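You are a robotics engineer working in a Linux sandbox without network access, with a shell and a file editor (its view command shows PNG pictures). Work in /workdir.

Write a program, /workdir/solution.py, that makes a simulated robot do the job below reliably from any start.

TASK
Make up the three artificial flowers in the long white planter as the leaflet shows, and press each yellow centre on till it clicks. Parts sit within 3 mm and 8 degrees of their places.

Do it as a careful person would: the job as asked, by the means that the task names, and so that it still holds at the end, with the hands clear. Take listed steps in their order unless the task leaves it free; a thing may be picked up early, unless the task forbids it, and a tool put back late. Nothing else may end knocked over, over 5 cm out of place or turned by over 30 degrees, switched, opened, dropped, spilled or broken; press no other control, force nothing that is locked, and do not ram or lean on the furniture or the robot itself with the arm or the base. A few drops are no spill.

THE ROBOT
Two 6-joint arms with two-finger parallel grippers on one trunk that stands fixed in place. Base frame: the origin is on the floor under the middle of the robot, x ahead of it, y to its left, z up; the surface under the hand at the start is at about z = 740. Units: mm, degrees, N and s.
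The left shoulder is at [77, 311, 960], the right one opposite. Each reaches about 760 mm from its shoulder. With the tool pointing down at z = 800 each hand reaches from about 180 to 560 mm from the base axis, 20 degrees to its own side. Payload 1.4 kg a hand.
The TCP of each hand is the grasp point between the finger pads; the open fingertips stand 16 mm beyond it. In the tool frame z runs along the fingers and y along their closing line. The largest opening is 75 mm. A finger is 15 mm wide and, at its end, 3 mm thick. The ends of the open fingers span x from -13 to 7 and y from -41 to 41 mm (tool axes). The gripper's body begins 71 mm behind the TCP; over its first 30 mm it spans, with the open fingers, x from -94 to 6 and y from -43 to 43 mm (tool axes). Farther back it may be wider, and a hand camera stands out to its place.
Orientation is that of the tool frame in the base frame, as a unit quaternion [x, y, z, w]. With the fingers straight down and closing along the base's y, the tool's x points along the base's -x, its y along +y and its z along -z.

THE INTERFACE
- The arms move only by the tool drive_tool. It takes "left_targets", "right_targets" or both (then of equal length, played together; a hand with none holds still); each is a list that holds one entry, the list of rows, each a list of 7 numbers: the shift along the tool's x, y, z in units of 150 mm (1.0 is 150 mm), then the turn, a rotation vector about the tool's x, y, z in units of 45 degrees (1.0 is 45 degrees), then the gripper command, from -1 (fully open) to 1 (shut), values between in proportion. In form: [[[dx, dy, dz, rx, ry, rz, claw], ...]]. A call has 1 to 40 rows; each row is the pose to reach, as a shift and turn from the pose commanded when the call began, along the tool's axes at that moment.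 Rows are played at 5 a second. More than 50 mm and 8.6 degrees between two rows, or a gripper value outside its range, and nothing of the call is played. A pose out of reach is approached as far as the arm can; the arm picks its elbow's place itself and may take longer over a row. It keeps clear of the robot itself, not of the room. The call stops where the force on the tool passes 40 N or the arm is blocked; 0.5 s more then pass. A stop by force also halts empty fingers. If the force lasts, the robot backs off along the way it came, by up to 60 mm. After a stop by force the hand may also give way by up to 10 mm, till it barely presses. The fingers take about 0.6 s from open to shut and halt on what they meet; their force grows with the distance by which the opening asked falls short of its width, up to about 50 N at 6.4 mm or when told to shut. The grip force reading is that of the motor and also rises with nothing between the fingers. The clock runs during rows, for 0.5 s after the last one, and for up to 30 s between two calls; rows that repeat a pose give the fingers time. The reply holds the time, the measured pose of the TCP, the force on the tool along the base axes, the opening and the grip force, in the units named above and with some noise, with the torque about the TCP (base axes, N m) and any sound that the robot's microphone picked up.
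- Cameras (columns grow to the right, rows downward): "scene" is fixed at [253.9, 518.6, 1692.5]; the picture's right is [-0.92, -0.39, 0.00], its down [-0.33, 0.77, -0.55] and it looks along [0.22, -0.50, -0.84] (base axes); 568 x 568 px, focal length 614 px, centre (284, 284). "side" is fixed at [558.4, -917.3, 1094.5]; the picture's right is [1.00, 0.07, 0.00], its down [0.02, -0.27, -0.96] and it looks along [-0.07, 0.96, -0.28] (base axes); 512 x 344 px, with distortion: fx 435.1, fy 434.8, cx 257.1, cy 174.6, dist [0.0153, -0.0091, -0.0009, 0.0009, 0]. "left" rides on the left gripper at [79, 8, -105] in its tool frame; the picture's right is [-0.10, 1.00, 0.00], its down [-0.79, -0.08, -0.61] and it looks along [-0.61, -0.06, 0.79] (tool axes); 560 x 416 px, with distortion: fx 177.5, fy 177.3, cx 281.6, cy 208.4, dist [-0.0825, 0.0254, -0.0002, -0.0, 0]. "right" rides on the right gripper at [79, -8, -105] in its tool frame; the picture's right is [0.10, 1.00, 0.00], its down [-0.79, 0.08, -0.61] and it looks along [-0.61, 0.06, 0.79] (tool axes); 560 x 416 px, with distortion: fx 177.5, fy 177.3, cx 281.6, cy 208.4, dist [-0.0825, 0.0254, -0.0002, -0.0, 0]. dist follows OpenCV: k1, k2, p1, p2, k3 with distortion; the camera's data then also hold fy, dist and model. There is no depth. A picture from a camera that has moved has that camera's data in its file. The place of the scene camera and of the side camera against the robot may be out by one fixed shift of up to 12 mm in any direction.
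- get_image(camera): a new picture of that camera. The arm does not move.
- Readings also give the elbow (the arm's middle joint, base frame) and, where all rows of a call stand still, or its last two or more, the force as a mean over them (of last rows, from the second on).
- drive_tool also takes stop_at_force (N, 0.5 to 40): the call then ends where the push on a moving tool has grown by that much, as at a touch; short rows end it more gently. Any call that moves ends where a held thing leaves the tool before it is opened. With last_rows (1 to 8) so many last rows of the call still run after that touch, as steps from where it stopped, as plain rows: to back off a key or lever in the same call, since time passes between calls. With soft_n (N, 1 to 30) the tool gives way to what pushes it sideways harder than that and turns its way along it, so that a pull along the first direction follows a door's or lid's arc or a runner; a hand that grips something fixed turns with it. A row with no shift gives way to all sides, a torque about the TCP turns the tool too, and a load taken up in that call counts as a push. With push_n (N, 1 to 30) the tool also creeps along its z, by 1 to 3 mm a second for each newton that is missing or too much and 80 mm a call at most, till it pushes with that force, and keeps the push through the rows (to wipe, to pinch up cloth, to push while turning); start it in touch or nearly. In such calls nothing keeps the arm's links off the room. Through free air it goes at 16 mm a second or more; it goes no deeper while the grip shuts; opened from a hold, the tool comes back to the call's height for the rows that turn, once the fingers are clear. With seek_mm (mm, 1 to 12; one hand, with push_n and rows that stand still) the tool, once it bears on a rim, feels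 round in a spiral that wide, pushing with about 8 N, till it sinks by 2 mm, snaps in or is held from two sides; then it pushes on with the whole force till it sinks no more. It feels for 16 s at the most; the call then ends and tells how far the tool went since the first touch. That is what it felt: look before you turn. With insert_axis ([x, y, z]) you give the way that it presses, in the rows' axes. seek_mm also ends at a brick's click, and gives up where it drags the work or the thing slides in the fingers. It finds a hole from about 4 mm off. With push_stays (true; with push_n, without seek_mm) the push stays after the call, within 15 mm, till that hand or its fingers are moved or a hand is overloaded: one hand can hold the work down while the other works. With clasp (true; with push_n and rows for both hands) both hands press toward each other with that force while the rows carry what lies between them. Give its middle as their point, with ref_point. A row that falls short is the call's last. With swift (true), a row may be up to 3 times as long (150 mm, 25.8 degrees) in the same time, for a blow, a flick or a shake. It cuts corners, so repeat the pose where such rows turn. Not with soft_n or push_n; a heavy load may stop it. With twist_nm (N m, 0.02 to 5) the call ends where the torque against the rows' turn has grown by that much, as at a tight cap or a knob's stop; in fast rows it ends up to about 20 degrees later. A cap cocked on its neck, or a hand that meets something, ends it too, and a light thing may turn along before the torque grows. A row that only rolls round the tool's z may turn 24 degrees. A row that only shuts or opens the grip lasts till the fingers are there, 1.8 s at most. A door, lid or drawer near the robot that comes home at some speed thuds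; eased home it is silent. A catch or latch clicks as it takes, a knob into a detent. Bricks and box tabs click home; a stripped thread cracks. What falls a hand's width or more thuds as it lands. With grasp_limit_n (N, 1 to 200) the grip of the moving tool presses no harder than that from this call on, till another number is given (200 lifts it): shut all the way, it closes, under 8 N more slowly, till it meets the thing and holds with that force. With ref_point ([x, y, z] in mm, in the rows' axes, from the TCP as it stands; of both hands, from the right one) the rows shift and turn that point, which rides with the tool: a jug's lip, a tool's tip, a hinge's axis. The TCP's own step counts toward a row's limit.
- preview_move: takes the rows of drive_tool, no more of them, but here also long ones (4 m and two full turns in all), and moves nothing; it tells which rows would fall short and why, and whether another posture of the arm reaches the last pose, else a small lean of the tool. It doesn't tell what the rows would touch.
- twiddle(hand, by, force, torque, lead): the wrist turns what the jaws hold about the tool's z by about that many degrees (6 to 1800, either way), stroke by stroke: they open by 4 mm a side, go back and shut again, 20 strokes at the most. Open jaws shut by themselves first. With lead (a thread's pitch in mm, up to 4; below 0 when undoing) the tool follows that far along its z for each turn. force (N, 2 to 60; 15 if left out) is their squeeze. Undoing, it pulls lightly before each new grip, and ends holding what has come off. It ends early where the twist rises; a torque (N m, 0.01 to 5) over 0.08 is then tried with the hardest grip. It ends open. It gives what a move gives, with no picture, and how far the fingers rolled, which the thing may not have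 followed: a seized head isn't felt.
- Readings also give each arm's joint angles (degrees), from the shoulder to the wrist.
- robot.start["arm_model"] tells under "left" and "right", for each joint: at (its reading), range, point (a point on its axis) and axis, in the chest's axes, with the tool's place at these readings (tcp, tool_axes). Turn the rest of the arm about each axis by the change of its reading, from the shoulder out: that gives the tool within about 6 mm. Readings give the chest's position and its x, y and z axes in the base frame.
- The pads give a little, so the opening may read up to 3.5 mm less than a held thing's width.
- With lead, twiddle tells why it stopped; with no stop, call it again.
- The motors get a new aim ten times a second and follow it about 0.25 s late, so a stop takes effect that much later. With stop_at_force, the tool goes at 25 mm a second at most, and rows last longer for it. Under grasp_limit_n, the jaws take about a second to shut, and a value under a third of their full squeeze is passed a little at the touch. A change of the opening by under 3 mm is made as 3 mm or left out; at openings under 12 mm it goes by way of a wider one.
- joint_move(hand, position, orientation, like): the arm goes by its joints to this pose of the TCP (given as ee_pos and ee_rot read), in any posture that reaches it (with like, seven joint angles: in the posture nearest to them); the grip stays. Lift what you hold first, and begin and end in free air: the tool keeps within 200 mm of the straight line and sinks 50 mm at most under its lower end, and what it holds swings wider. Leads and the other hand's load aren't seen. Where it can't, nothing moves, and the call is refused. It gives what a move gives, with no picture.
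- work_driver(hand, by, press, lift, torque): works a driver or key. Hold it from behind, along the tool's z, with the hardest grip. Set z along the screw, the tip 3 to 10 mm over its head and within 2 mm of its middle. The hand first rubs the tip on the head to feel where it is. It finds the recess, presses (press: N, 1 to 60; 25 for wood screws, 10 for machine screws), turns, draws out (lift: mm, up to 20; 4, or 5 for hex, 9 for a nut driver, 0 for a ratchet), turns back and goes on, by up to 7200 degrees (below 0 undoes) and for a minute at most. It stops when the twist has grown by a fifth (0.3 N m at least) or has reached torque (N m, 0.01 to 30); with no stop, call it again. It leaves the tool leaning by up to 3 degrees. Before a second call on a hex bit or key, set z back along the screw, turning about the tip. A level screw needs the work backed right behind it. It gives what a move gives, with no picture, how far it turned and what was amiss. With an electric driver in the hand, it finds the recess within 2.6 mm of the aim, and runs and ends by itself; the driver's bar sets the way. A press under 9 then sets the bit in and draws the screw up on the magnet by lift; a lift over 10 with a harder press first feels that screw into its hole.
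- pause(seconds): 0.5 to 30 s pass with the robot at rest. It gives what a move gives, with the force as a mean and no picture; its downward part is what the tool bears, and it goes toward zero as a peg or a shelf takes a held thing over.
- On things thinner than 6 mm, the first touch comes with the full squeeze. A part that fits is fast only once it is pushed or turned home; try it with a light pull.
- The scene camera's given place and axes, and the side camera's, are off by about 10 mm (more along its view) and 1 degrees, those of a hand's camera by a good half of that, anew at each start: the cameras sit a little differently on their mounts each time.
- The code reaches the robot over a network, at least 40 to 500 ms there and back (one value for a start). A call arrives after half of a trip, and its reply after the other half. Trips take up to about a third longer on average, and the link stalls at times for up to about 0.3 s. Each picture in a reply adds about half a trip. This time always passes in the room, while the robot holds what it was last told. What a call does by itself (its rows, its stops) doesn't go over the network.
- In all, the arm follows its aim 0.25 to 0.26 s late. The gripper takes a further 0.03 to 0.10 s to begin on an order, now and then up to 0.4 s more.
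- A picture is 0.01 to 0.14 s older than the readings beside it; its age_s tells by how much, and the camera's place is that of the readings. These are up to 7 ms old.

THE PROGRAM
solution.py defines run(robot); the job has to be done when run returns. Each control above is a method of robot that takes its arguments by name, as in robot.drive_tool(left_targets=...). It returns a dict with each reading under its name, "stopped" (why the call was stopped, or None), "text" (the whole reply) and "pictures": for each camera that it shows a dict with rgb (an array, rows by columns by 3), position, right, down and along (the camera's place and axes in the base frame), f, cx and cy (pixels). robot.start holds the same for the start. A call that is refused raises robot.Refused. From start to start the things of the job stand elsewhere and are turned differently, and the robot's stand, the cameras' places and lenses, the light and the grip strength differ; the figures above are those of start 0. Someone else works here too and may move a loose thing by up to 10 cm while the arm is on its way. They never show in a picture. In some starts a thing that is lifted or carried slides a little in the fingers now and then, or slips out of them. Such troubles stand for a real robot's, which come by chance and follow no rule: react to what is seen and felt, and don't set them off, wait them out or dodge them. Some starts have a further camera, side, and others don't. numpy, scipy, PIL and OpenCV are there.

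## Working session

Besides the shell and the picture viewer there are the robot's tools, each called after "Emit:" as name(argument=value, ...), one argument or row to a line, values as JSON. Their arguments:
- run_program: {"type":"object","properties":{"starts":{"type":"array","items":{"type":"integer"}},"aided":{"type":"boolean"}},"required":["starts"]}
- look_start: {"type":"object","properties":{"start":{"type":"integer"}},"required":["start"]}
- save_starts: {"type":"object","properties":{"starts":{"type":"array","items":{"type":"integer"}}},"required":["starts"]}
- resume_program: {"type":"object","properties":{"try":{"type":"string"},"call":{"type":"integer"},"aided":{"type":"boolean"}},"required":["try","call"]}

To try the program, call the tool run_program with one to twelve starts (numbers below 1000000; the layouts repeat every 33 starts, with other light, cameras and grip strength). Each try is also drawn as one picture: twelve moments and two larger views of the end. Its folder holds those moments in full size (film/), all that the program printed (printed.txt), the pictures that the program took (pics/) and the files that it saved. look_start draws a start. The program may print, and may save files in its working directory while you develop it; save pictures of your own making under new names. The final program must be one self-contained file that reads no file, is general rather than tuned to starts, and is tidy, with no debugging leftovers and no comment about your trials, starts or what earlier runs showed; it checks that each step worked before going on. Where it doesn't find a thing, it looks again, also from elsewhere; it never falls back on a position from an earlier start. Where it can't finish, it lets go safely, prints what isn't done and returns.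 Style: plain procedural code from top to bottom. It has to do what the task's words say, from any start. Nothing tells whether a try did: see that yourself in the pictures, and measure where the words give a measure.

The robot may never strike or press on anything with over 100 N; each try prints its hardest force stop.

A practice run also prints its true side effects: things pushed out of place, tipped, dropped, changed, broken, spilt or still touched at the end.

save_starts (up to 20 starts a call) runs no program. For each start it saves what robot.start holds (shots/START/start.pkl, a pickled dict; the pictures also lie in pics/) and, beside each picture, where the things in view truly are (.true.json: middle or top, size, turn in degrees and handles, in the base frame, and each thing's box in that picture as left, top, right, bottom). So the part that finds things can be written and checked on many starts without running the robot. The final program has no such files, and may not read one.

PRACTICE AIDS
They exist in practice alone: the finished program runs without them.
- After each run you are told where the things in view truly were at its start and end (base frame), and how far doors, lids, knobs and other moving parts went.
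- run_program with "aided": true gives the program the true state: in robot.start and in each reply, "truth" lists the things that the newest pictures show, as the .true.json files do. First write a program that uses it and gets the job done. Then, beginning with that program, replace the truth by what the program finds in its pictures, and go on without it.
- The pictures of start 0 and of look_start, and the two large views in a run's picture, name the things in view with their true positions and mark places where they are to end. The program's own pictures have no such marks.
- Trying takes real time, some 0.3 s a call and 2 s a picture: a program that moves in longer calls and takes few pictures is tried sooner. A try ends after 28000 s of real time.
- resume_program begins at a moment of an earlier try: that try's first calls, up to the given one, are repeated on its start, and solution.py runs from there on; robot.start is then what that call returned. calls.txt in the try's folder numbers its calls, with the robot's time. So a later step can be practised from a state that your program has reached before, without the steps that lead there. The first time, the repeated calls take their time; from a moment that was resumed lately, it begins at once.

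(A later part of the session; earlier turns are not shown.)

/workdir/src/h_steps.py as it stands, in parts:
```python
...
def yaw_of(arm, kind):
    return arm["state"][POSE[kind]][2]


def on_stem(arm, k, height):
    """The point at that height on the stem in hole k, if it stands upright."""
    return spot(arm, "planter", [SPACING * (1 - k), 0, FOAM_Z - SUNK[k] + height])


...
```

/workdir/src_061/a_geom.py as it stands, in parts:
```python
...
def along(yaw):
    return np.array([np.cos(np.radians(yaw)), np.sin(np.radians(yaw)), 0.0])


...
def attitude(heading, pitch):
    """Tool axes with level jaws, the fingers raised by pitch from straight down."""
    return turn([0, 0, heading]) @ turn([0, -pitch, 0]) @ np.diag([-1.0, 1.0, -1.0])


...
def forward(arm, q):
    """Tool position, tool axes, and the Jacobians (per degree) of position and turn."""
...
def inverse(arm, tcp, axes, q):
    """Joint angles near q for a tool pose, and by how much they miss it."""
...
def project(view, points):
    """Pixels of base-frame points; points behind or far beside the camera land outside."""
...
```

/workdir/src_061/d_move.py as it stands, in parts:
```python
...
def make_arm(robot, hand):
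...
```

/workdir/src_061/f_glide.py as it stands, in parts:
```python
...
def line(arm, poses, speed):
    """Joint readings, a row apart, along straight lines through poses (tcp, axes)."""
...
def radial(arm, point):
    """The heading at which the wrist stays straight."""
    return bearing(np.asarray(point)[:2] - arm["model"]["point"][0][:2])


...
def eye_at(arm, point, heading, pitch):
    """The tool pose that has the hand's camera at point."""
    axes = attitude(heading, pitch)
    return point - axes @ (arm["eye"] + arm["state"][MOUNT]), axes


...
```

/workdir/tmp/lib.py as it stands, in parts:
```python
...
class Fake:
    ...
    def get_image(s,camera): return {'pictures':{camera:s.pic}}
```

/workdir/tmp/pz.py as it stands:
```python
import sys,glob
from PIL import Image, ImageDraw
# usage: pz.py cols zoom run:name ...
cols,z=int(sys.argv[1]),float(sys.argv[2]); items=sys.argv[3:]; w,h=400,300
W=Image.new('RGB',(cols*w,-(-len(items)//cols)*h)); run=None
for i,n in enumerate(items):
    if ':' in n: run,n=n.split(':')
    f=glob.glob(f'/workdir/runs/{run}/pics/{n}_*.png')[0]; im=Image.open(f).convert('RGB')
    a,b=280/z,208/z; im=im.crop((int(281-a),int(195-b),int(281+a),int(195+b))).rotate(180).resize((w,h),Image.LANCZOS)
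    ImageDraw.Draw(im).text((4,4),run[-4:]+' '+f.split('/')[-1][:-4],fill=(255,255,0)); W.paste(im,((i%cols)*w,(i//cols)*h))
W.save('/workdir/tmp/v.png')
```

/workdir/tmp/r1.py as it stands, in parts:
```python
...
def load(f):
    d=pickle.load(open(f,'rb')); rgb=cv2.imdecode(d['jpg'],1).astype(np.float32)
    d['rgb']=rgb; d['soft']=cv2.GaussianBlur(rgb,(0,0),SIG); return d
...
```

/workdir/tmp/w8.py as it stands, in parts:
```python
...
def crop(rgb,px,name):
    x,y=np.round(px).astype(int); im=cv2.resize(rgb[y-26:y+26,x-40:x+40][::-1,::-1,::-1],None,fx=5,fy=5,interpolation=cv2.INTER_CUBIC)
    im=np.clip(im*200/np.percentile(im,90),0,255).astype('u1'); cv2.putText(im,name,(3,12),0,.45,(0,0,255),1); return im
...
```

View /workdir/tmp/v.png

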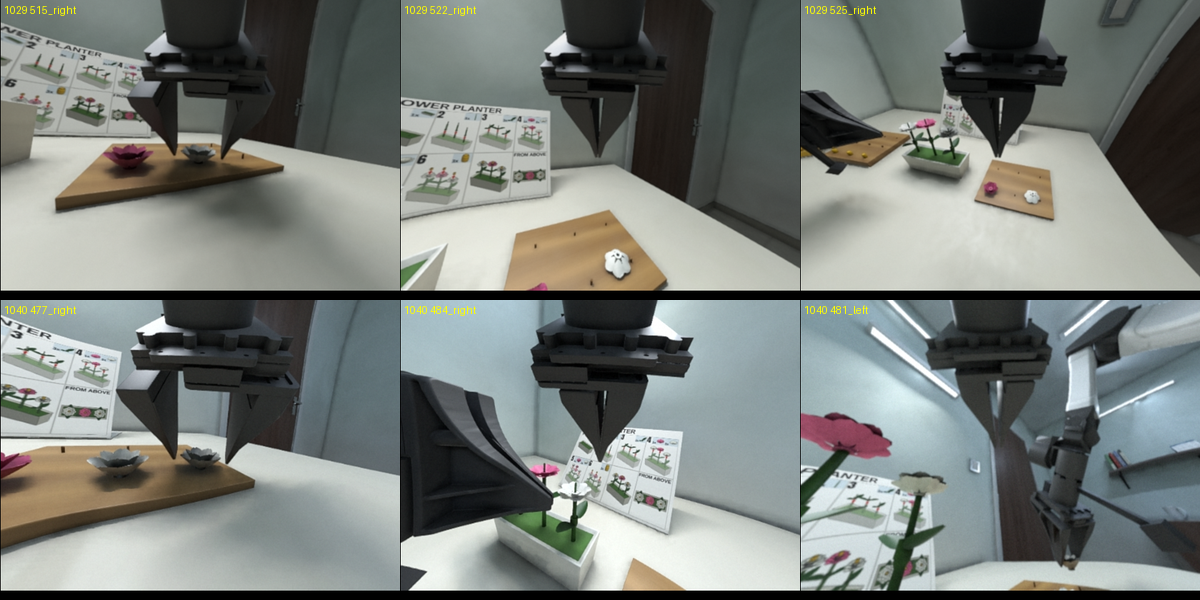

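```bash
cd /workdir; for f in $(grep -l "left the tool" runs/*/out.txt runs/*/printed.txt); do echo "== $f"; grep -n -B4 -A3 "left the tool" $f | cut -c1-200 | head -24; done
```

```text
== runs/032_start109/out.txt
131-CHECKPOINT L0 call 225 t 316.9
132-  locate left planter True 0.94 [547.6 -60.1 -97.4] [-0.1 -0.1  0.   0.1  0.2 -0.2]
133-  locate right ring board True 0.55 [ 539.3 -331.4    3.8] [ 0.   0.3  0.3  0.3 -0.4  0.4]
134-  locate right ring board False 0.55 [ 539.3 -331.4    3.8] [ 0.   0.3  0.3  0.3 -0.4  0.4]
135:  !! 236 drive_tool stopped in row 2 (right hand): the held thing left the tool; the commanded pose is now the measured one None
136-  claw 0 15.3 (568 -251 757 y92 t11) stem(522 -126 829 y52 t0) -> (575 -238 758 y104 t17) stem(522 -126 829 y52 t0)
137-  claw 66 65.9 (573 -230 756 y103 t0) stem(522 -126 829 y52 t0) -> (573 -230 756 y103 t0) stem(522 -126 829 y52 t0)
138-  lift 30.0 [ 2.4 -0.3 33.7] w 65.9 (573 -230 756 y103 t0) stem(522 -126 829 y52 t0)
== runs/036_start136/out.txt
259-  locate right ring board True 0.78 [ 562.4 -306.8    0.6] [-0.1  0.   0.1  0.3 -0.4  0.5]
260-  locate right ring board True 0.96 [ 561.9 -306.9    0.8] [-0.   0.1  0.1  0.2 -0.1  0.2]
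261-  creep -1.7 [ 1.2 -0.1  2.1] calls 8
262-  claw 0 37.0 (497 -240 757 y90 t0) stem(528 -102 829 y58 t0) -> (498 -241 757 y90 t1) stem(528 -102 829 y58 t0)
263:  !! 538 drive_tool stopped in row 6 (right hand): the held thing left the tool; the commanded pose is now the measured one None
264-  lift 25.0 [ 2.9  0.1 26.7] w 10.1 (519 -230 759 y39 t42) stem(528 -102 829 y58 t0)
265-  NOTE grasp failed S1
266-  locate right ring board True 0.80 [ 562.  -307.6    0.6] [ 0.   0.1  0.1  0.2 -0.4  0.4]
== runs/036_start150/out.txt
325-  claw 0 10.5 (493 328 771 y111 t7) stem(530 10 829 y65 t0) -> (493 330 771 y111 t7) stem(530 10 829 y65 t0)
326-  lift 25.0 [-10.9  -1.5  10.8] w 10.4 (482 329 781 y111 t6) stem(530 10 829 y65 t0)
327-  locate left planter False 0.74 [553.9 -59.9 -80.2] [ 0.   0.1  0.1  0.  -0.3  0.4]
328-  NOTE shift Y2 left planter None
329:  !! 671 drive_tool stopped in row 8 (left hand): the held thing left the tool; the commanded pose is now the measured one thud, thud
330-  locate left planter True 0.83 [ 581.2 -158.5  -87.6] [-0.  -0.5 -0.5 -0.3  0.  -0. ]
331-  locate left planter True 0.84 [ 570.  -154.5  -87. ] [-0.   0.1 -0.1 -0.1 -0.1  0.1]
332-UNFINISHED Y2 a centre has slipped out of the fingers
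== runs/038_start153/out.txt
322-  locate left stem board True 0.83 [571.8 287.2   5.8] [ 0.  -0.1  0.   0.1 -0.3  0.4]
323-  LEVEL [1.7 4.1 1.8] [-0.2 -4.  -0.2] match 4.2
324-  LEVEL [-0.9  1.2 -0.2] [-0.1 -3.2  0. ] match 4.4
325-  claw 0 9.9 (477 346 771 y117 t4) stem(521 5 829 y55 t0) -> (477 346 771 y116 t5) stem(521 5 829 y55 t0)
326:  !! 644 drive_tool stopped in row 4 (left hand): the held thing left the tool; the commanded pose is now the measured one None
327-  lift 25.0 [ 4.1 -0.1 28.2] w 0.0 (468 344 771 y119 t5) stem(521 5 829 y55 t0)
328-  NOTE grasp failed Y2
329-  locate left stem board True 1.00 [565.1 288.3   8.2] [ 0.2  0.1 -0.1  0.2 -0.4  0.2]
== runs/038_start160/out.txt
273-  LEVEL [-1.1 -0.9 -1. ] [0. 0. 0.] match 0.0
274-  claw 0 37.3 (481 -260 757 y96 t0) stem(568 -112 829 y65 t0) -> (481 -261 758 y95 t4) stem(568 -112 829 y65 t0)
275-  lift 25.0 [ 2.7  0.4 26.2] w 37.3 (484 -260 784 y95 t4) stem(568 -112 829 y65 t0)
276-  locate right planter True 0.93 [570.8 -42.6 -79.2] [ 0.1  0.1  0.  -0.3  0.3 -0.3]
277:  !! 555 drive_tool stopped in row 9 (right hand): the held thing left the tool; the commanded pose is now the measured one None
278-UNFINISHED S1 a small ring has slipped out of the fingers
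279-CHECKPOINT end call 560 t 894.0
== runs/040_start167/out.txt
136-  LEVEL 1 [ 0.3 -0.1  0.4] [-0.2 -3.5  1. ] rest 0.1 match 3.7
137-  claw 0 11.8 (543 354 772 y23 t0) stem(546 22 829 y72 t0) -> (543 355 772 y23 t0) stem(546 22 829 y72 t0)
138-  lift 25.0 [ 0.7  0.1 26.2] w 11.8 (543 355 798 y23 t0) stem(546 22 829 y72 t0)
139-  locate left planter True 0.93 [ 532.3  -52.9 -100.8] [ 0.1  0.1 -0.  -0.3  0.3 -0.4]
140:  !! 276 drive_tool stopped in row 8 (left hand): the held thing left the tool; the commanded pose is now the measured one thud
141-UNFINISHED C2 a leaf collar has slipped out of the fingers
142-CHECKPOINT end call 281 t 353.4
== runs/041_start169/out.txt
110-  LEVEL 0 [-1.4  0.4 -1. ] [-0. -0.  1.] rest 0.3 match 2.9
111-  LEVEL 1 [-0.6 -0.4 -1.3] [0.  0.2 1.5] rest 0.5 match 2.9
112-  LEVEL 2 [ 0.5 -0.7  0.5] [0.  0.  0.8] rest 0.0 match 2.8
113-  claw 0 11.8 (546 303 772 y4 t0) stem(534 39 829 y54 t0) -> (546 302 772 y1 t2) stem(534 39 829 y54 t0)
114:  !! 225 drive_tool stopped in row 6 (left hand): the held thing left the tool; the commanded pose is now the measured one None
115-  lift 25.0 [ 2.2 -0.6 27. ] w 0.0 (541 373 772 y4 t0) stem(534 39 829 y54 t0)
116-  NOTE grasp failed C1
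117-  locate left stem board True 0.87 [535.9 315.2   5. ] [-0.1  0.2  0.1 -0.  -0.1  0.2]
== runs/041_start172/out.txt
130-  LEVEL 1 [0.2 0.9 0.1] [-0.1 -1.6  0. ] rest 0.0 match 4.6
131-  claw 0 11.6 (567 344 772 y10 t0) stem(515 0 829 y63 t0) -> (567 345 772 y9 t0) stem(515 0 829 y63 t0)
132-  lift 25.0 [ 0.4  0.1 24.8] w 11.6 (568 345 796 y9 t0) stem(515 0 829 y63 t0)
133-  leaf (np.int64(2), np.float32(0.8753321), np.float32(0.0))
134:  !! 256 drive_tool stopped in row 12 (left hand): the held thing left the tool; the commanded pose is now the measured one thud
135-  locate left planter True 0.90 [523.9 -72.8 -90.6] [ 0.1 -0.1 -0.2 -0.1  0.2 -0.1]
136-UNFINISHED C2 a leaf collar has slipped out of the fingers
137-CHECKPOINT end call 263 t 348.9
```

```bash
cd /workdir; ls runs/061_start1031/pics | grep png | tr '\n' ' ' | cut -c1-2500; echo; grep -n joint_move runs/061_start1031/calls.txt | tr '\n' ';'
```

```text
000_left.png 000_right.png 000_scene.png 000_side.png 003_left.png 006_left.png 008_left.png 010_left.png 013_left.png 015_left.png 019_right.png 022_right.png 024_right.png 026_right.png 029_right.png 031_right.png 034_right.png 036_right.png 039_left.png 047_left.png 049_left.png 052_right.png 053_right.png 055_left.png 056_right.png 058_left.png 059_right.png 062_left.png 063_right.png 065_left.png 066_right.png 075_right.png 078_left.png 086_left.png 088_right.png 089_right.png 092_left.png 093_right.png 095_left.png 096_right.png 098_left.png 099_right.png 101_left.png 102_right.png 104_left.png 105_right.png 114_right.png 116_left.png 124_left.png 126_right.png 127_right.png 129_left.png 130_right.png 132_left.png 133_right.png 136_left.png 137_right.png 144_right.png 147_right.png 152_left.png 154_left.png 158_left.png 160_left.png 162_left.png 166_left.png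 167_right.png 170_left.png 172_left.png 173_right.png 175_left.png 176_right.png 178_left.png 179_right.png 183_left.png 184_right.png 186_left.png 187_right.png 197_right.png 201_right.png 205_left.png 207_left.png 211_left.png 213_left.png 215_left.png 219_left.png 220_right.png 223_left.png 225_left.png 226_right.png 231_left.png 232_right.png 234_left.png 235_right.png 239_left.png 240_right.png 242_left.png 243_right.png 252_right.png 255_right.png 259_left.png 261_left.png 265_left.png 268_left.png 271_left.png 273_left.png 276_left.png 278_left.png 282_left.png 283_right.png 285_left.png 287_left.png 288_right.png 290_left.png 291_right.png 295_left.png 296_right.png 298_left.png 299_right.png 301_left.png 302_right.png 304_left.png 305_right.png 314_right.png 318_left.png 322_right.png 325_right.png 328_right.png 332_left.png 334_right.png 336_right.png 337_left.png 339_right.png 340_left.png 343_right.png 344_left.png 346_right.png 347_left.png 349_right.png 350_left.png 352_right.png 353_left.png 363_left.png 367_left.png 371_right.png 373_right.png 376_right.png 381_left.png 383_right.png 385_right.png 386_left.png 388_right.png 389_left.png 391_right.png 392_left.png 394_right.png 395_left.png 397_right.png 398_left.png 408_left.png 411_left.png 415_right.png 417_right.png 421_right.png 423_right.png 427_left.png 429_right.png 431_right.png 432_left.png 434_right.png 435_left.png 437_right.png 438_left.png 440_right.png 441_left.png 443_right.png 444_left.png 446_right.png 447_left.png 449_right.png 450_left.png 460_left.png 463_left.png 468_right.png 470_right.png 473_right.png 475_r

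1:1 1.2 s joint_move;14:14 19.8 s joint_move;126:126 168.1 s joint_move;174:174 229.8 s joint_move;224:224 291.2 s joint_move;280:280 363.8 s joint_move;283:283 368.7 s joint_move;329:329 426.9 s joint_move;371:371 480.6 s joint_move;421:421 542.9 s joint_move;462:462 597.3 s joint_move;507:507 651.1 s joint_move;551:551 704.4 s joint_move;601:601 767.0 s joint_move;648:648 825.5 s joint_move;
```

View /workdir/runs/061_start1031/film.png

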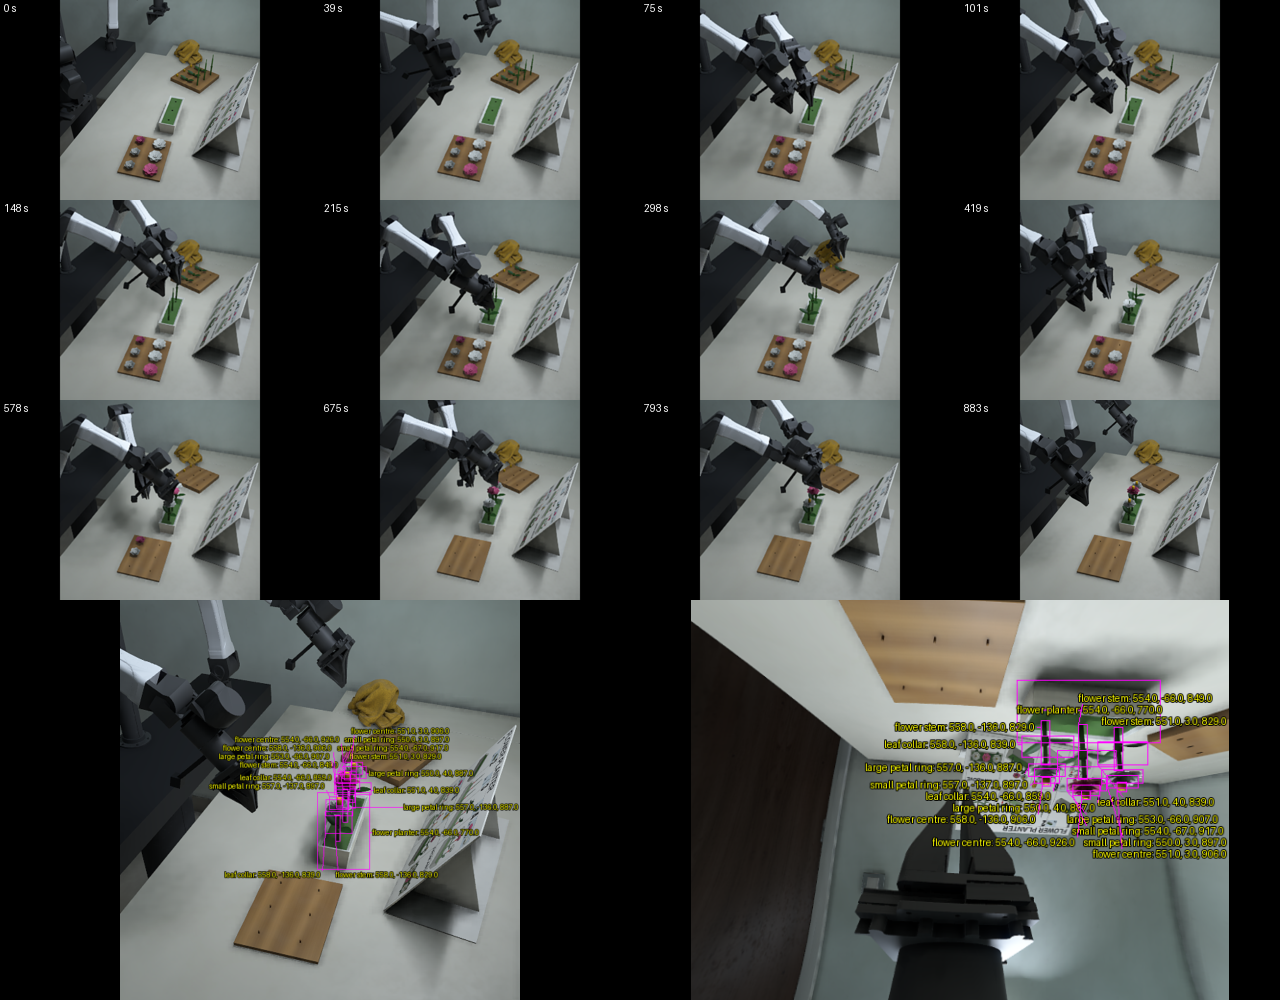

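```bash
cd /workdir; sed -n 268,296p runs/061_start1031/calls.txt | tr '\n' ';'; python tmp/pz.py 4 1.0 061_start1031:197 252 314 318 322 325 332 337 363 367 381 408; echo; for s in 1024 1025 1026 1027 1028 1030 1032 1051 1054; do echo $s $(grep joint_move runs/061_start$s/calls.txt | awk '{print $1}' | tr '\n' ' '); done
```

```text
268 338.7 s get_image;269 338.8 s get_image;270 341.7 s drive_tool;271 342.5 s drive_tool;272 345.1 s drive_tool;273 346.2 s drive_tool;274 348.0 s drive_tool;275 350.6 s drive_tool;276 354.0 s drive_tool;277 354.0 s get_image;278 357.3 s drive_tool;279 362.9 s drive_tool;280 363.8 s joint_move;281 363.8 s get_image;282 367.9 s drive_tool;283 368.7 s joint_move;284 371.9 s drive_tool;285 371.9 s get_image;286 375.6 s drive_tool;287 375.7 s get_image;288 378.4 s drive_tool;289 380.1 s drive_tool;290 380.2 s get_image;291 381.8 s drive_tool;292 383.0 s drive_tool;293 384.7 s drive_tool;294 384.8 s get_image;295 388.2 s drive_tool;296 388.3 s get_image;
1024 1 14 136 198 241 286 342 388 421 454 497 538 588 636
1025 1 14 126 168 213 262 308 351 392 437 489 521 565 614
1026 1 14 159 206 262 311 353 397 435 471 517 559 603 658
1027 1 14 134 179 234 278 314 350 397 439 480 537 593 639
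1028 1 14 146 193 260 308 352 390 438 482 529 569 624 696
1030 1 14 138 190 239 287 325 361 411 444 485 530 575 619
1032 1 14 117 166 212 254 311 356 396 434 480 512 565 609
1051 1 14 132 181 231 286 327 371 410 452 491 535 582 628
1054 1 14 143 197 242 287 327 367 410 452 496 537 584 638
```

View /workdir/tmp/v.png

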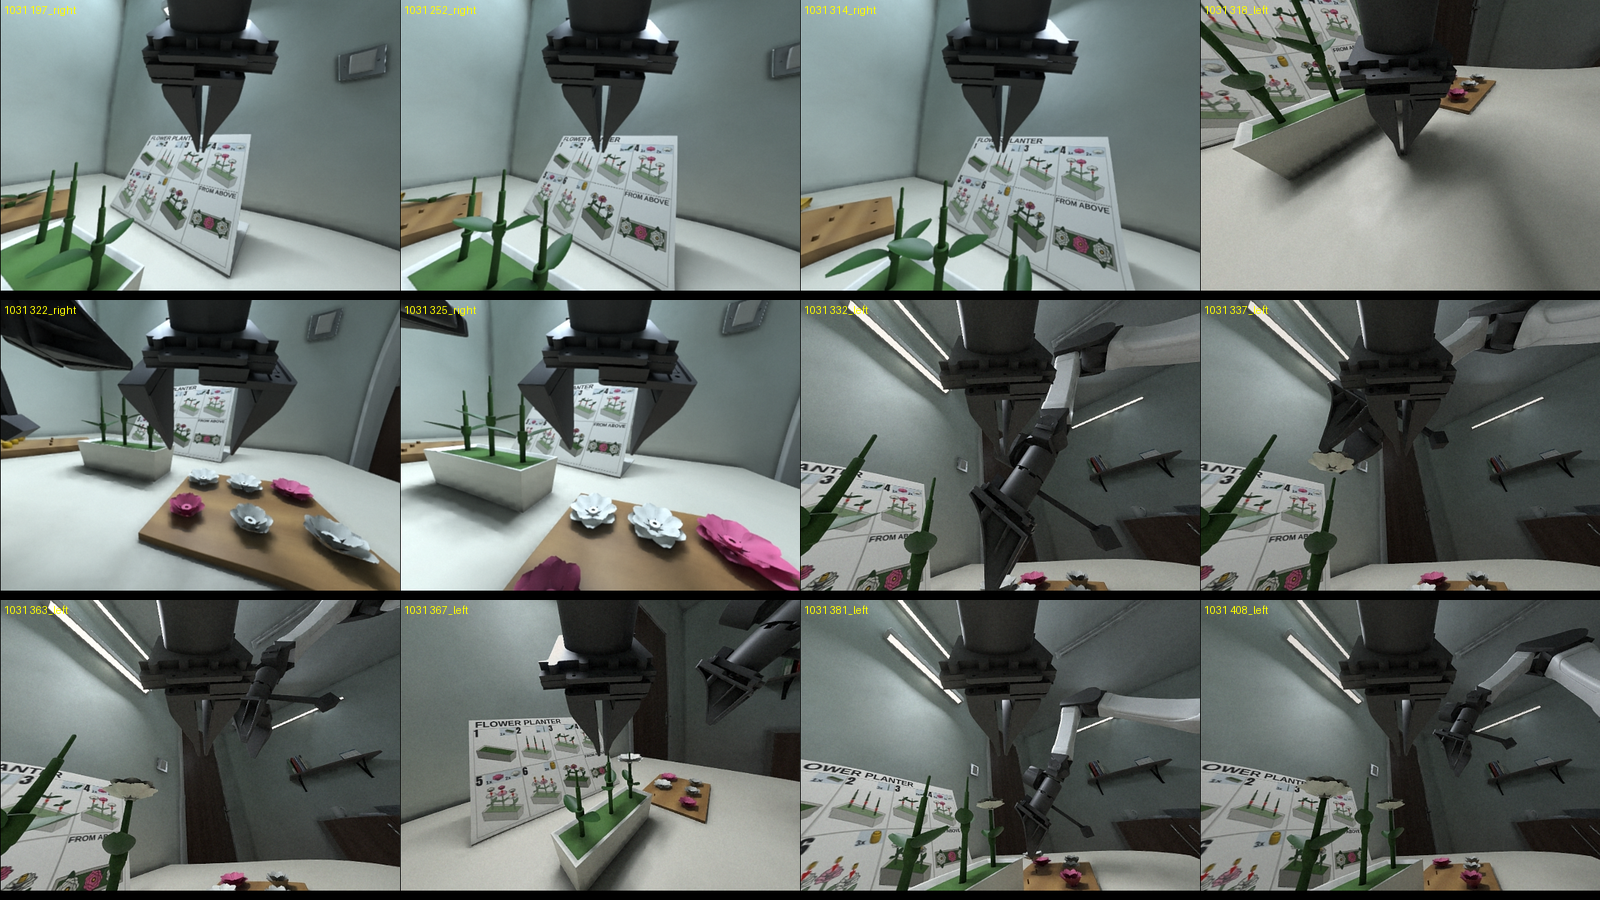

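```bash
cd /workdir; cat runs/061_start1031/pics/318_left.json | tr -d ' \n' | cut -c1-600; echo; cat runs/061_start1030/pics/*_left.json | head -c 10; ls runs/061_start1031/film; cat > solution.py <<'E'
def run(robot):
    s = robot.start
    print("STOPPED", s.get("stopped"), "| HEARD", s.get("heard"))
    print(s.get("text", "").replace("\n", " | ")[:1500])
    r = robot.get_image(camera="scene")
    print([(t["name"], t["centre"], t["yaw"], t["tilt"]) for t in r.get("truth", []) if "collar" in t["name"] or "stem" in t["name"]])
    r = robot.get_image(camera="side") if "side" in s.get("pictures", {}) else None
E
```

```text
{"position":[359.5,-32.1,842.9],"right":[0.6363,0.7639,0.1077],"down":[0.4144,-0.4562,0.7875],"along":[0.6507,-0.4564,-0.6069],"f":177.5,"cx":281.6,"cy":208.4,"fy":177.3,"dist":[-0.0825,0.0254,-0.0002,-0.0,0],"model":"radial","age_s":0.05}

{"position00_0s.png
01_39s.png
02_75s.png
03_101s.png
04_148s.png
05_215s.png
06_298s.png
07_419s.png
08_578s.png
09_675s.png
10_793s.png
11_883s.png
```

Emit:
resume_program(
  try="061_start1031",
  call=279,
  aided=true,
)

```text
start 1031: the program ran to its end; ended at 363 s after 1 calls; force stops 0; side effects: none; picture: runs/065_start1031/film.png
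truly, at the start (base frame, mm): flower planter middle [554.0, -66.0, 770.0], turned -87.0 degrees; flower stem middle [662.0, 363.0, 819.0], turned 69.0 degrees; leaf collar middle [597.0, 388.0, 772.0], turned -21.0 degrees; large petal ring middle [560.0, -324.0, 756.0], turned 94.0 degrees; small petal ring middle [480.0, -401.0, 757.0], turned 94.0 degrees; flower stem middle [637.0, 298.0, 819.0], turned 69.0 degrees; leaf collar middle [572.0, 323.0, 772.0], turned -21.0 degrees; large petal ring middle [565.0, -393.0, 756.0], turned 94.0 degrees; small petal ring middle [470.0, -261.0, 757.0], turned 94.0 degrees; flower stem middle [611.0, 232.0, 819.0], turned 69.0 degrees; leaf collar middle [546.0, 257.0, 772.0], turned -21.0 degrees; large petal ring middle [554.0, -254.0, 756.0], turned 94.0 degrees; small petal ring middle [475.0, -331.0, 757.0], turned 94.0 degrees; flower centre middle [534.0, 413.0, 770.0], turned 69.0 degrees; flower centre middle [508.0, 348.0, 770.0], turned 69.0 degrees; flower centre middle [483.0, 282.0, 770.0], turned 69.0 degrees
truly, at the end (base frame, mm): flower planter middle [554.0, -66.0, 770.0], turned -87.0 degrees; flower stem middle [551.0, 3.0, 829.0], turned 32.0 degrees; leaf collar middle [551.0, 4.0, 839.0], turned 1.0 degrees; large petal ring middle [560.0, -324.0, 756.0], turned 94.0 degrees; small petal ring middle [480.0, -401.0, 757.0], turned 94.0 degrees; flower stem middle [554.0, -67.0, 849.0], turned 34.0 degrees; leaf collar middle [554.0, -67.0, 859.0], turned -51.0 degrees; large petal ring middle [565.0, -393.0, 756.0], turned 94.0 degrees; small petal ring middle [470.0, -261.0, 757.0], turned 94.0 degrees; flower stem middle [557.0, -136.0, 829.0], turned 58.0 degrees; leaf collar middle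 [558.0, -136.0, 839.0], turned 147.0 degrees; large petal ring middle [554.0, -254.0, 756.0], turned 94.0 degrees; small petal ring middle [475.0, -331.0, 757.0], turned 94.0 degrees; flower centre middle [533.0, 413.0, 770.0], turned 69.0 degrees; flower centre middle [508.0, 347.0, 770.0], turned 69.0 degrees; flower centre middle [482.0, 282.0, 770.0], turned 69.0 degrees
STOPPED stopped in row 25 (left hand): the arm was blocked (hand on something outside); the commanded pose is now the measured one | HEARD None
t: 362.9 | left_ee_pos: [443.9, -91.5, 759.4] | left_ee_rot: [0.298, 0.945, 0.0, 0.137] | left_ft_force: [-6.4, 7.4, 1.3] | left_moment: [0.0, -0.09, 0.0] | left_width: 5.4 | left_grip_force: 0.1 | left_joint angles: [47.0, 81.2, 0.0, 22.1, 63.0, 97.7, 11.0] | left_elbow: [251.0, 95.1, 1001.0] | right_ee_pos: [425.2, -286.1, 976.1] | right_ee_rot: [-0.004, 0.92, 0.013, 0.391] | right_ft_force: [-0.1, -0.9, -0.1] | right_moment: [-0.01, -0.03, 0.0] | right_width: 2.7 | right_grip_force: 0.0 | right_joint angles: [1.9, -9.8, 0.0, 124.0, 19.8, 89.8, 1.5] | right_elbow: [35.0, -300.9, 1219.9] | left joints allow a turn about the tool's z of: [130.0, -110.0] | chest position: [0.0, 0.1, 959.8] | chest axes: [[1.0, 0.0001, 0.0], [-0.0001, 1.0, 0.0], [0.0, 0.0, 1.0]] | stops so far: 1 | stopped in row 25 (left hand): the arm was blocked (hand on something outside); the commanded pose is now the measured one
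[('flower stem', [551.0, 3.0, 829.0], 32.0, 0), ('leaf collar', [551.0, 4.0, 839.0], 1.0, 0), ('flower stem', [554.0, -67.0, 849.0], 34.0, 0), ('leaf collar', [554.0, -67.0, 859.0], -51.0, 0), ('flower stem', [557.0, -136.0, 829.0], 58.0, 0), ('leaf collar', [558.0, -136.0, 839.0], 147.0, 0)]
```

```bash
cd /workdir; cat tmp/lib.py; ls shots | tr '\n' ' '; python - <<'E'
import pickle
s=pickle.load(open('shots/0/start.pkl','rb'))
print(s['arm_model']['left'])
E
grep -h "MISS" runs/04[3-9]*/out.txt runs/05*/out.txt runs/060*/out.txt | awk '{print int($2)}' | sort -n | uniq -c | head -30
```

```text
import sys,pickle,time
for f in('a_geom','c0_const','b_see','d_move','e_look','f_glide','g_parts','h_steps'): exec(open(f'/workdir/src/{f}.py').read())
from view import grid
np.set_printoptions(linewidth=200,suppress=True,precision=2)
class Fake:
    def __init__(s,start): s.start=start
    def get_image(s,camera): return {'pictures':{camera:s.pic}}
0 1 10 11 12 13 14 15 16 17 18 19 2 20 21 22 23 24 25 26 27 28 29 3 30 31 32 33 34 35 36 37 38 39 4 5 6 7 8 9 {'at': [-34.01, 5.65, 0.0, 99.95, 74.9, 90.64, -33.36], 'range': [[-148.0, 173.0], [-88.0, 118.0], [0.0, 0.0], [2.0, 175.0], [-88.0, 88.0], [2.0, 178.0], [-118.0, 118.0]], 'point': [[60.0, 300.0, -40.9], [76.6, 311.2, 0.0], [76.6, 311.2, 0.0], [98.1, 325.7, 262.7], [307.1, 466.7, 254.6], [339.3, 488.5, 180.3], [306.1, 466.5, 145.3]], 'axis': [[0.0, 0.0, -1.0], [-0.5593, 0.829, 0.0], [0.0, 0.0, 0.0], [-0.5593, 0.829, 0.0], [-0.5593, 0.829, 0.0], [0.8289, 0.5593, -0.0086], [0.0134, -0.0044, 0.9999]], 'slides': [False, False, False, False, False, False, False], 'tcp': [260.4, 466.6, 14.9], 'tool_axes': [[-0.9998, -0.0113, 0.0133], [-0.0113, 0.9999, 0.0046], [-0.0134, 0.0044, -0.9999]]}
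```

Emit:
save_starts(
  starts=[1031,1025],
)

```text
shots/1031: start.pkl, pics/000_scene.true.json, pics/000_right.true.json, pics/000_left.true.json, pics/000_side.true.json
shots/1025: start.pkl, pics/000_scene.true.json, pics/000_right.true.json, pics/000_left.true.json, pics/000_side.true.json
```

```bash
cd /workdir/tmp; cat > t_path.py <<'E'
from lib import *
import sys
s=pickle.load(open('../shots/1031/start.pkl','rb'))
L=make_arm(Fake(s),'left')
L['state'][POSE['planter']]=[554,-66,-87]
tcp=np.array([430,290,CRUISE_Z]); L['q']=inverse(L,tcp,attitude(0,45),[0,0,120,20,90,0])[0]
def pose(helper,k,aside,distance=190, drop=-60, turned=10, pitch=45):
    tip, way = on_stem(helper, k, STEM), yaw_of(helper, "planter") + 60
    way = max(way, radial(helper, tip - 170 * along(way) + [0, 65, 0]) - 48) + aside
    return eye_at(helper, tip - distance * along(way) - drop * UP, way - turned, pitch)
p=pose(L,0,0); print(p[0], L['q'])
high=[(np.r_[p[0][:2],CRUISE_Z],p[1])]
path=line(L,high+[p],160)
for q in path: print(q, forward(L,q)[0])
L['q']=path[-1]
path=line(L,[pose(L,0,0,170,0,30,80),pose(L,0,0,170,65,30,90)],160)
print()
for q in path: print(q, forward(L,q)[0])
E
python t_path.py; cd ..; for s in 1024 1025 1026 1027 1028 1030 1032 1051 1054 1040 1029; do python - $s <<'E'
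import sys,glob,json,re
s=sys.argv[1]
fs=sorted(glob.glob(f'/workdir/runs/061_start{s}/pics/*_left.json'))
P=[(f.split('/')[-1][:3],json.load(open(f))) for f in fs]
print(s,[(n,[round(x) for x in j['position']]) for n,j in P if j['position'][1]<20 and j['position'][2]>940][:3])
E
done
```

```text
[ 487.61 -134.26  946.63] [  2.03  -7.99 122.07  20.95  91.44   1.44]
[  7.2   -6.56 120.82  20.84  93.23   3.23] [434.12 259.7  975.  ]
[ 12.11  -4.6  119.03  20.78  94.83   4.84] [438.23 229.39 975.  ]
[ 16.7   -2.16 116.72  20.78  96.2    6.23] [442.35 199.09 975.  ]
[ 20.95   0.69 113.87  20.91  97.32   7.38] [446.46 168.78 975.  ]
[ 24.83   3.91 110.49  21.19  98.19   8.27] [450.58 138.48 975.  ]
[ 28.37   7.45 106.57  21.68  98.82   8.92] [454.69 108.18 975.  ]
[ 31.58  11.27 102.07  22.42  99.21   9.33] [458.81  77.87 975.  ]
[34.47 15.37 96.96 23.45 99.39  9.51] [462.92  47.57 975.  ]
[37.09 19.77 91.17 24.85 99.37  9.49] [467.04  17.26 975.  ]
[39.45 24.49 84.57 26.68 99.17  9.29] [471.15 -13.04 975.  ]
[41.58 29.64 76.98 29.07 98.81  8.91] [475.27 -43.35 975.  ]
[43.5  35.38 68.03 32.2  98.31  8.4 ] [479.38 -73.65 975.  ]
[45.25 42.1  56.93 36.5  97.68  7.75] [ 483.5  -103.95  975.  ]
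[46.83 50.97 41.29 43.17 96.94  6.99] [ 487.61 -134.26  975.  ]
[46.83 49.89 46.84 38.7  96.94  6.99] [ 487.61 -134.26  959.4 ]
[46.83 49.52 49.63 36.27 96.94  6.99] [ 487.61 -134.26  950.03]
[46.83 49.43 50.57 35.42 96.94  6.99] [ 487.61 -134.26  946.63]

[46.91 43.09 64.51 21.75 94.61  4.86] [ 483.56 -138.72  949.61]
[46.9  38.82 74.98  9.57 92.    2.95] [ 479.5  -143.18  952.6 ]
[46.81 35.98 83.4  -1.88 89.12  1.28] [ 475.44 -147.64  955.58]
[ 46.62  34.33  90.26 -12.89  86.01  -0.11] [ 471.38 -152.11  958.56]
[ 46.37  33.77  95.78 -23.62  82.7   -1.19] [ 467.33 -156.57  961.54]
[ 46.05  34.25 100.04 -34.11  79.22  -1.93] [ 463.27 -161.03  964.53]
[ 45.76  37.47 106.44 -48.81  78.81  -0.99] [ 459.95 -155.91  941.72]
[ 45.61  40.04 109.   -56.74  78.63  -0.45] [ 458.12 -153.1   929.18]
[ 45.52  41.83 110.21 -61.43  78.53  -0.12] [ 457.02 -151.41  921.65]
[ 45.49  42.53 110.59 -63.11  78.5   -0.  ] [ 456.63 -150.8   918.91]
1024 [('186', [368, -39, 969]), ('327', [394, -25, 965]), ('469', [396, -31, 962])]
1025 [('170', [351, -10, 974]), ('298', [377, -12, 967]), ('436', [380, -19, 964])]
1026 [('208', [365, -44, 974]), ('350', [388, -30, 963]), ('481', [389, -35, 965])]
1027 [('048', [414, 11, 943]), ('178', [344, -13, 979]), ('180', [402, -43, 942])]
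1028 [('191', [362, -74, 968]), ('244', [419, -3, 947]), ('254', [417, 4, 942])]
1030 [('180', [336, -54, 970]), ('240', [408, 5, 952]), ('243', [407, 10, 946])]
1032 [('158', [346, -31, 962]), ('287', [360, -21, 959]), ('437', [364, -26, 957])]
1051 [('176', [374, -80, 973]), ('179', [434, -95, 940]), ('239', [429, -4, 954])]
1054 []
1040 [('185', [358, -70, 975]), ('246', [419, 2, 953]), ('250', [415, 12, 946])]
1029 [('176', [361, -28, 972]), ('310', [379, -13, 968]), ('451', [382, -15, 968])]
```

```bash
cd /workdir; ls runs/061_start1025/pics | grep png | sed 's/.png//' | awk -F_ '$1>=340' | tr '\n' ' ' | sed 's/_left/L/g; s/_right/R/g'; echo; sed -n 437,490p runs/061_start1025/calls.txt | awk '{printf "%s:%s:%s ", $1,$2,substr($4,1,1)}'; echo;  sed -n 565,615p runs/061_start1025/calls.txt | awk '{printf "%s:%s:%s ", $1,$2,substr($4,1,1)}'
```

```text
344L 347L 351R 354R 357R 359R 361R 365L 367R 369R 370L 372R 374L 376R 377L 379R 380L 389L 393L 397R 399R 402R 404R 408L 411R 413R 414L 416R 417L 419R 420L 422R 423L 432L 436L 440R 442R 445R 447R 449R 451R 453R 457L 460R 462R 463L 465R 466L 468R 469L 471R 472L 479L 482L 487R 489R 492R 494R 498L 500R 502R 503L 508R 509L 512R 513L 515R 516L 518R 519L 521R 522L 524R 525L 533L 536L 541R 543R 546R 550L 552R 554R 555L 557R 558L 567L 570R 574L 576L 579L 581L 585R 587L 590L 591R 593L 594R 596L 597R 608L 609R 612R 615R 619L 622L 625L 627L 629L 631L 635R 637L 639L 640R 644L 645R 647L 648R 659L 660R 663R 666R 670L 672L 675L 677L 679L 683R 685L 687L 688R 694L 695R 697L 698R 700L 701R 703L 704R 706L 707R 717L 718R 720L 721R 725L 726R 729R 
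437:623.5:j 438:626.2:d 439:626.3:g 440:629.7:d 441:629.9:g 442:632.4:d 443:634.3:d 444:634.5:g 445:635.7:d 446:635.8:g 447:637.6:d 448:638.9:d 449:640.8:d 450:641.0:g 451:646.2:d 452:646.4:g 453:649.5:d 454:649.7:g 455:650.0:g 456:651.7:d 457:653.0:d 458:653.9:d 459:655.0:d 460:655.1:g 461:655.4:g 462:656.7:d 463:656.9:g 464:657.1:g 465:658.6:d 466:658.8:g 467:659.1:g 468:660.4:d 469:660.6:g 470:660.9:g 471:662.2:d 472:662.4:g 473:662.7:g 474:664.0:d 475:664.2:g 476:664.4:g 477:667.0:d 478:668.3:d 479:669.2:d 480:670.4:d 481:672.3:d 482:674.8:d 483:678.3:d 484:678.5:g 485:680.5:d 486:684.4:d 487:684.5:g 488:688.2:d 489:689.1:j 490:692.6:d 
565:805.1:j 566:807.8:d 567:807.9:g 568:811.2:d 569:811.4:g 570:813.9:d 571:815.8:d 572:816.0:g 573:817.1:d 574:817.3:g 575:818.5:d 576:818.7:g 577:820.0:d 578:820.1:g 579:821.5:d 580:822.8:d 581:824.6:d 582:824.8:g 583:829.6:d 584:829.8:g 585:833.6:d 586:833.8:g 587:834.1:g 588:836.2:d 589:837.0:d 590:838.1:d 591:838.3:g 592:838.6:g 593:839.9:d 594:840.1:g 595:840.4:g 596:843.3:d 597:844.1:d 598:845.6:d 599:847.1:d 600:848.2:d 601:849.0:d 602:850.1:d 603:852.0:d 604:854.2:d 605:854.4:g 606:854.7:g 607:857.4:d 608:860.5:d 609:860.6:g 610:862.7:d 611:865.4:d 612:865.5:g 613:868.3:d 614:869.2:j 615:872.5:d 
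```

```bash
cd /workdir; cat > tmp/pc.py <<'E'
import sys,glob,json
import numpy as np, cv2
from PIL import Image, ImageDraw
sys.path.insert(0,'/workdir/tmp')
from lib import project
# usage: pc.py cols half x y z run:name ...   crops round a base-frame point
cols,half=int(sys.argv[1]),int(sys.argv[2]); P=np.array([float(v) for v in sys.argv[3:6]]); items=sys.argv[6:]; w=h=300
W=Image.new('RGB',(cols*w,-(-len(items)//cols)*h)); run=None
for i,n in enumerate(items):
    if ':' in n: run,n=n.split(':')
    f=glob.glob(f'/workdir/runs/{run}/pics/{n}_*.png')[0]; im=Image.open(f).convert('RGB'); j=json.load(open(f[:-3]+'json'))
    v={'f':np.array([j['f'],j.get('fy',j['f'])]),'c':np.array([j['cx'],j['cy']]),'dist':np.array(j.get('dist',[0]*5)),'at':np.array(j['position']),'axes':np.array([j['right'],j['down'],j['along']]).T}
    x,y=project(v,P); x=int(np.clip(x,half,im.width-half)); y=int(np.clip(y,half,im.height-half))
    im=im.crop((x-half,y-half,x+half,y+half)).rotate(180).resize((w,h),Image.LANCZOS)
    a=np.asarray(im).astype(float); a=255*(a/max(np.percentile(a,99),60)).clip(0,1)**0.8; im=Image.fromarray(a.astype('u1'))
    ImageDraw.Draw(im).text((4,4),run[-4:]+' '+f.split('/')[-1][:-4],fill=(255,255,0)); W.paste(im,((i%cols)*w,(i//cols)*h))
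W.save('/workdir/tmp/v.png')
E
cd tmp; python - <<'E'
import pickle,json
print([(t['name'],t.get('centre'),t.get('yaw')) for t in json.load(open('/workdir/shots/1025/pics/000_scene.true.json')) if 'planter' in t['name']] if isinstance(json.load(open('/workdir/shots/1025/pics/000_scene.true.json')),list) else list(json.load(open('/workdir/shots/1025/pics/000_scene.true.json')).keys()))
E
```

```text
['time_s', 'things']
```

```bash
cd /workdir; python - <<'E'
import json,numpy as np
for t in json.load(open('/workdir/shots/1025/pics/000_scene.true.json'))['things']:
    if 'planter' in t['name']:
        print(t); c=t['centre']; y=np.radians(t['yaw']); print(c[0]-70*np.cos(y), c[1]-70*np.sin(y))
E
```

```text
{'name': 'flower planter', 'centre': [533.0, -47.0, 770.0], 'size': [214.0, 74.0, 61.0], 'yaw': -100.0, 'tilt': 0, 'foot_top_z': [740.0, 801.0], 'box': [284, 245, 394, 357]}
545.1553724366851 21.936542710854567
```

```bash
cd /workdir; python tmp/pc.py 6 50 545 22 895 061_start1025:380 389 482 498 500 502 503 508 509 512 513 524 525 533 615 635 639 640 647 648 659 660 663 683
```

```text
(no output)
```

View /workdir/tmp/v.png

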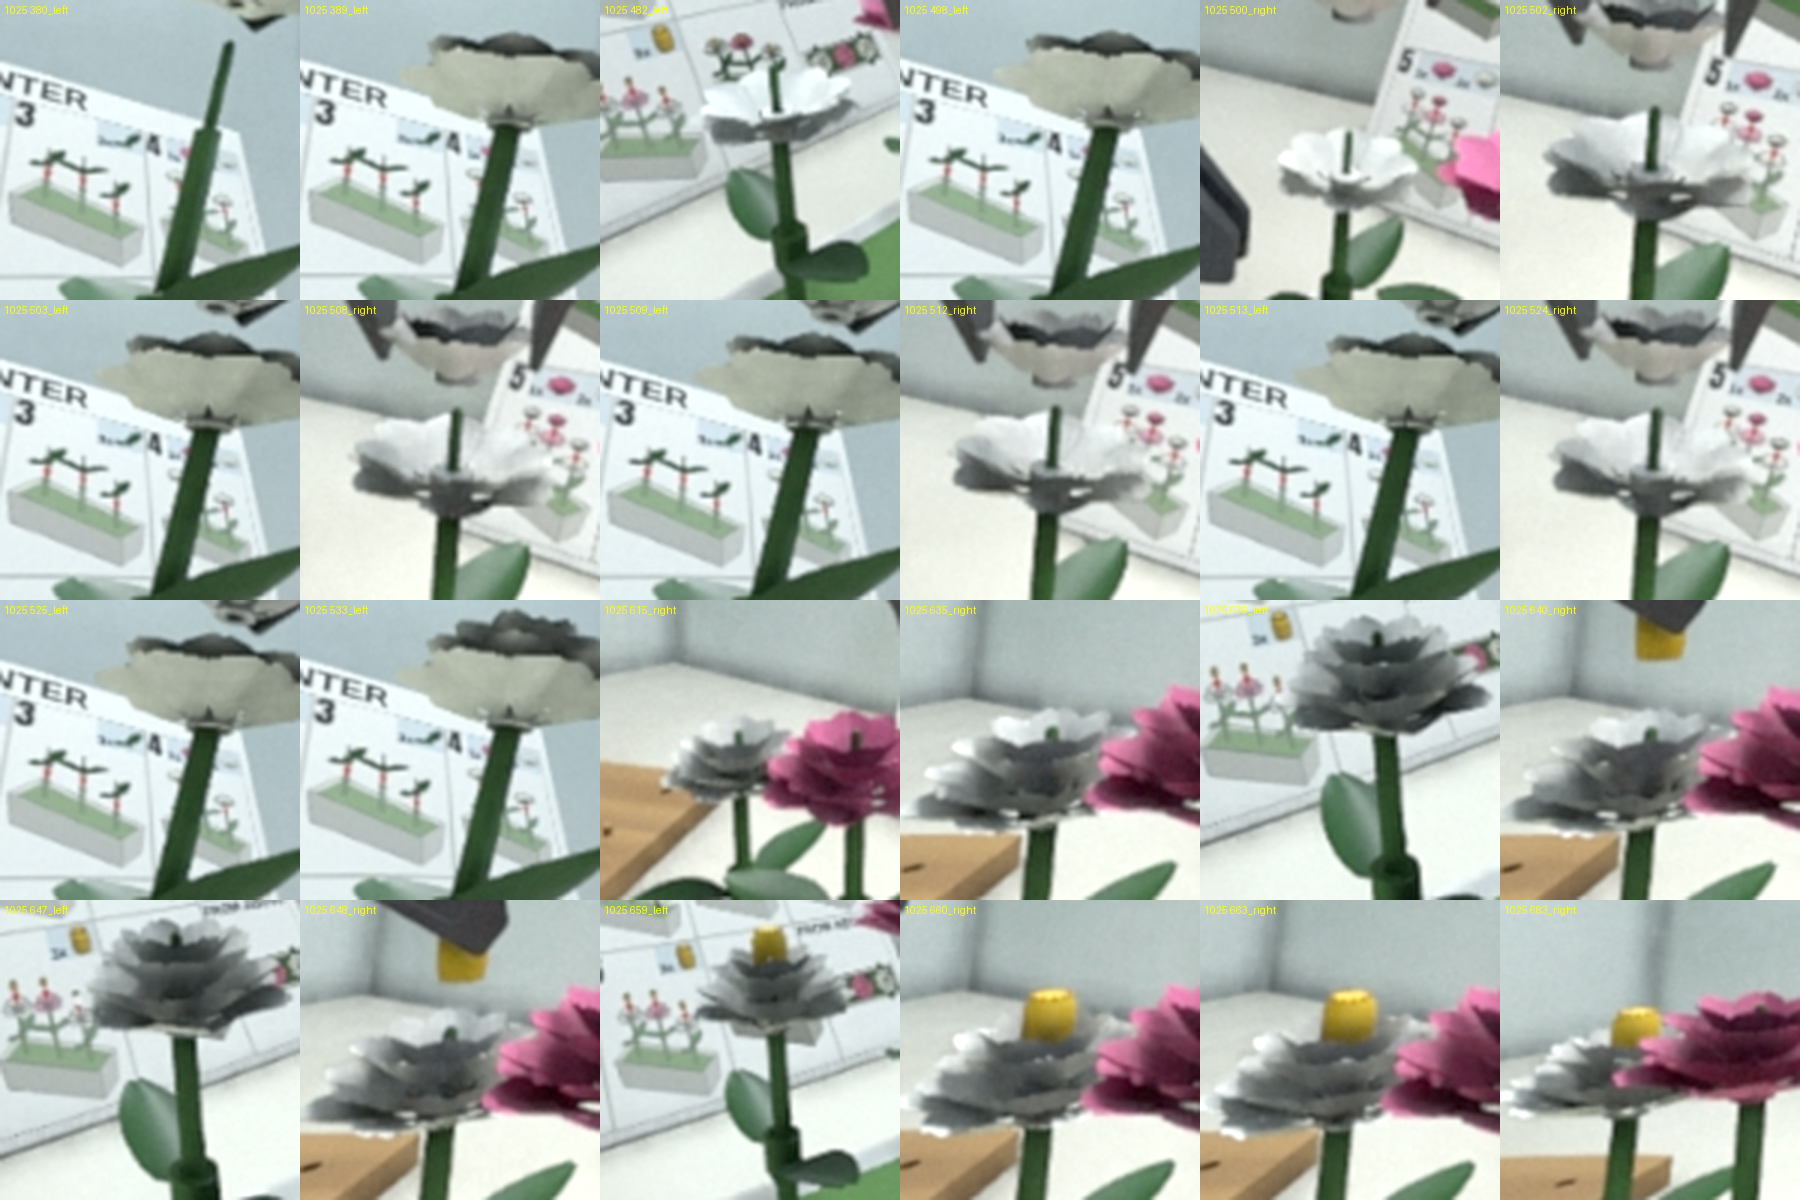

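```bash
cd /workdir; cat > solution.py <<'E'
def run(robot):
    s = robot.start
    print("STOPPED", s.get("stopped"), "| HEARD", s.get("heard"), [s.get("left_" + k) for k in ("ee_pos", "ee_rot", "ft_force", "moment", "width", "joint angles")])
    r = robot.get_image(camera="left")
    print([(t["name"][-6:], t["centre"], t["yaw"], t["tilt"]) for t in r.get("truth", []) if abs(t["centre"][1] - 22) < 20 and abs(t["centre"][0] - 545) < 20])
    robot.get_image(camera="right")
E
```

```text
(no output)
```

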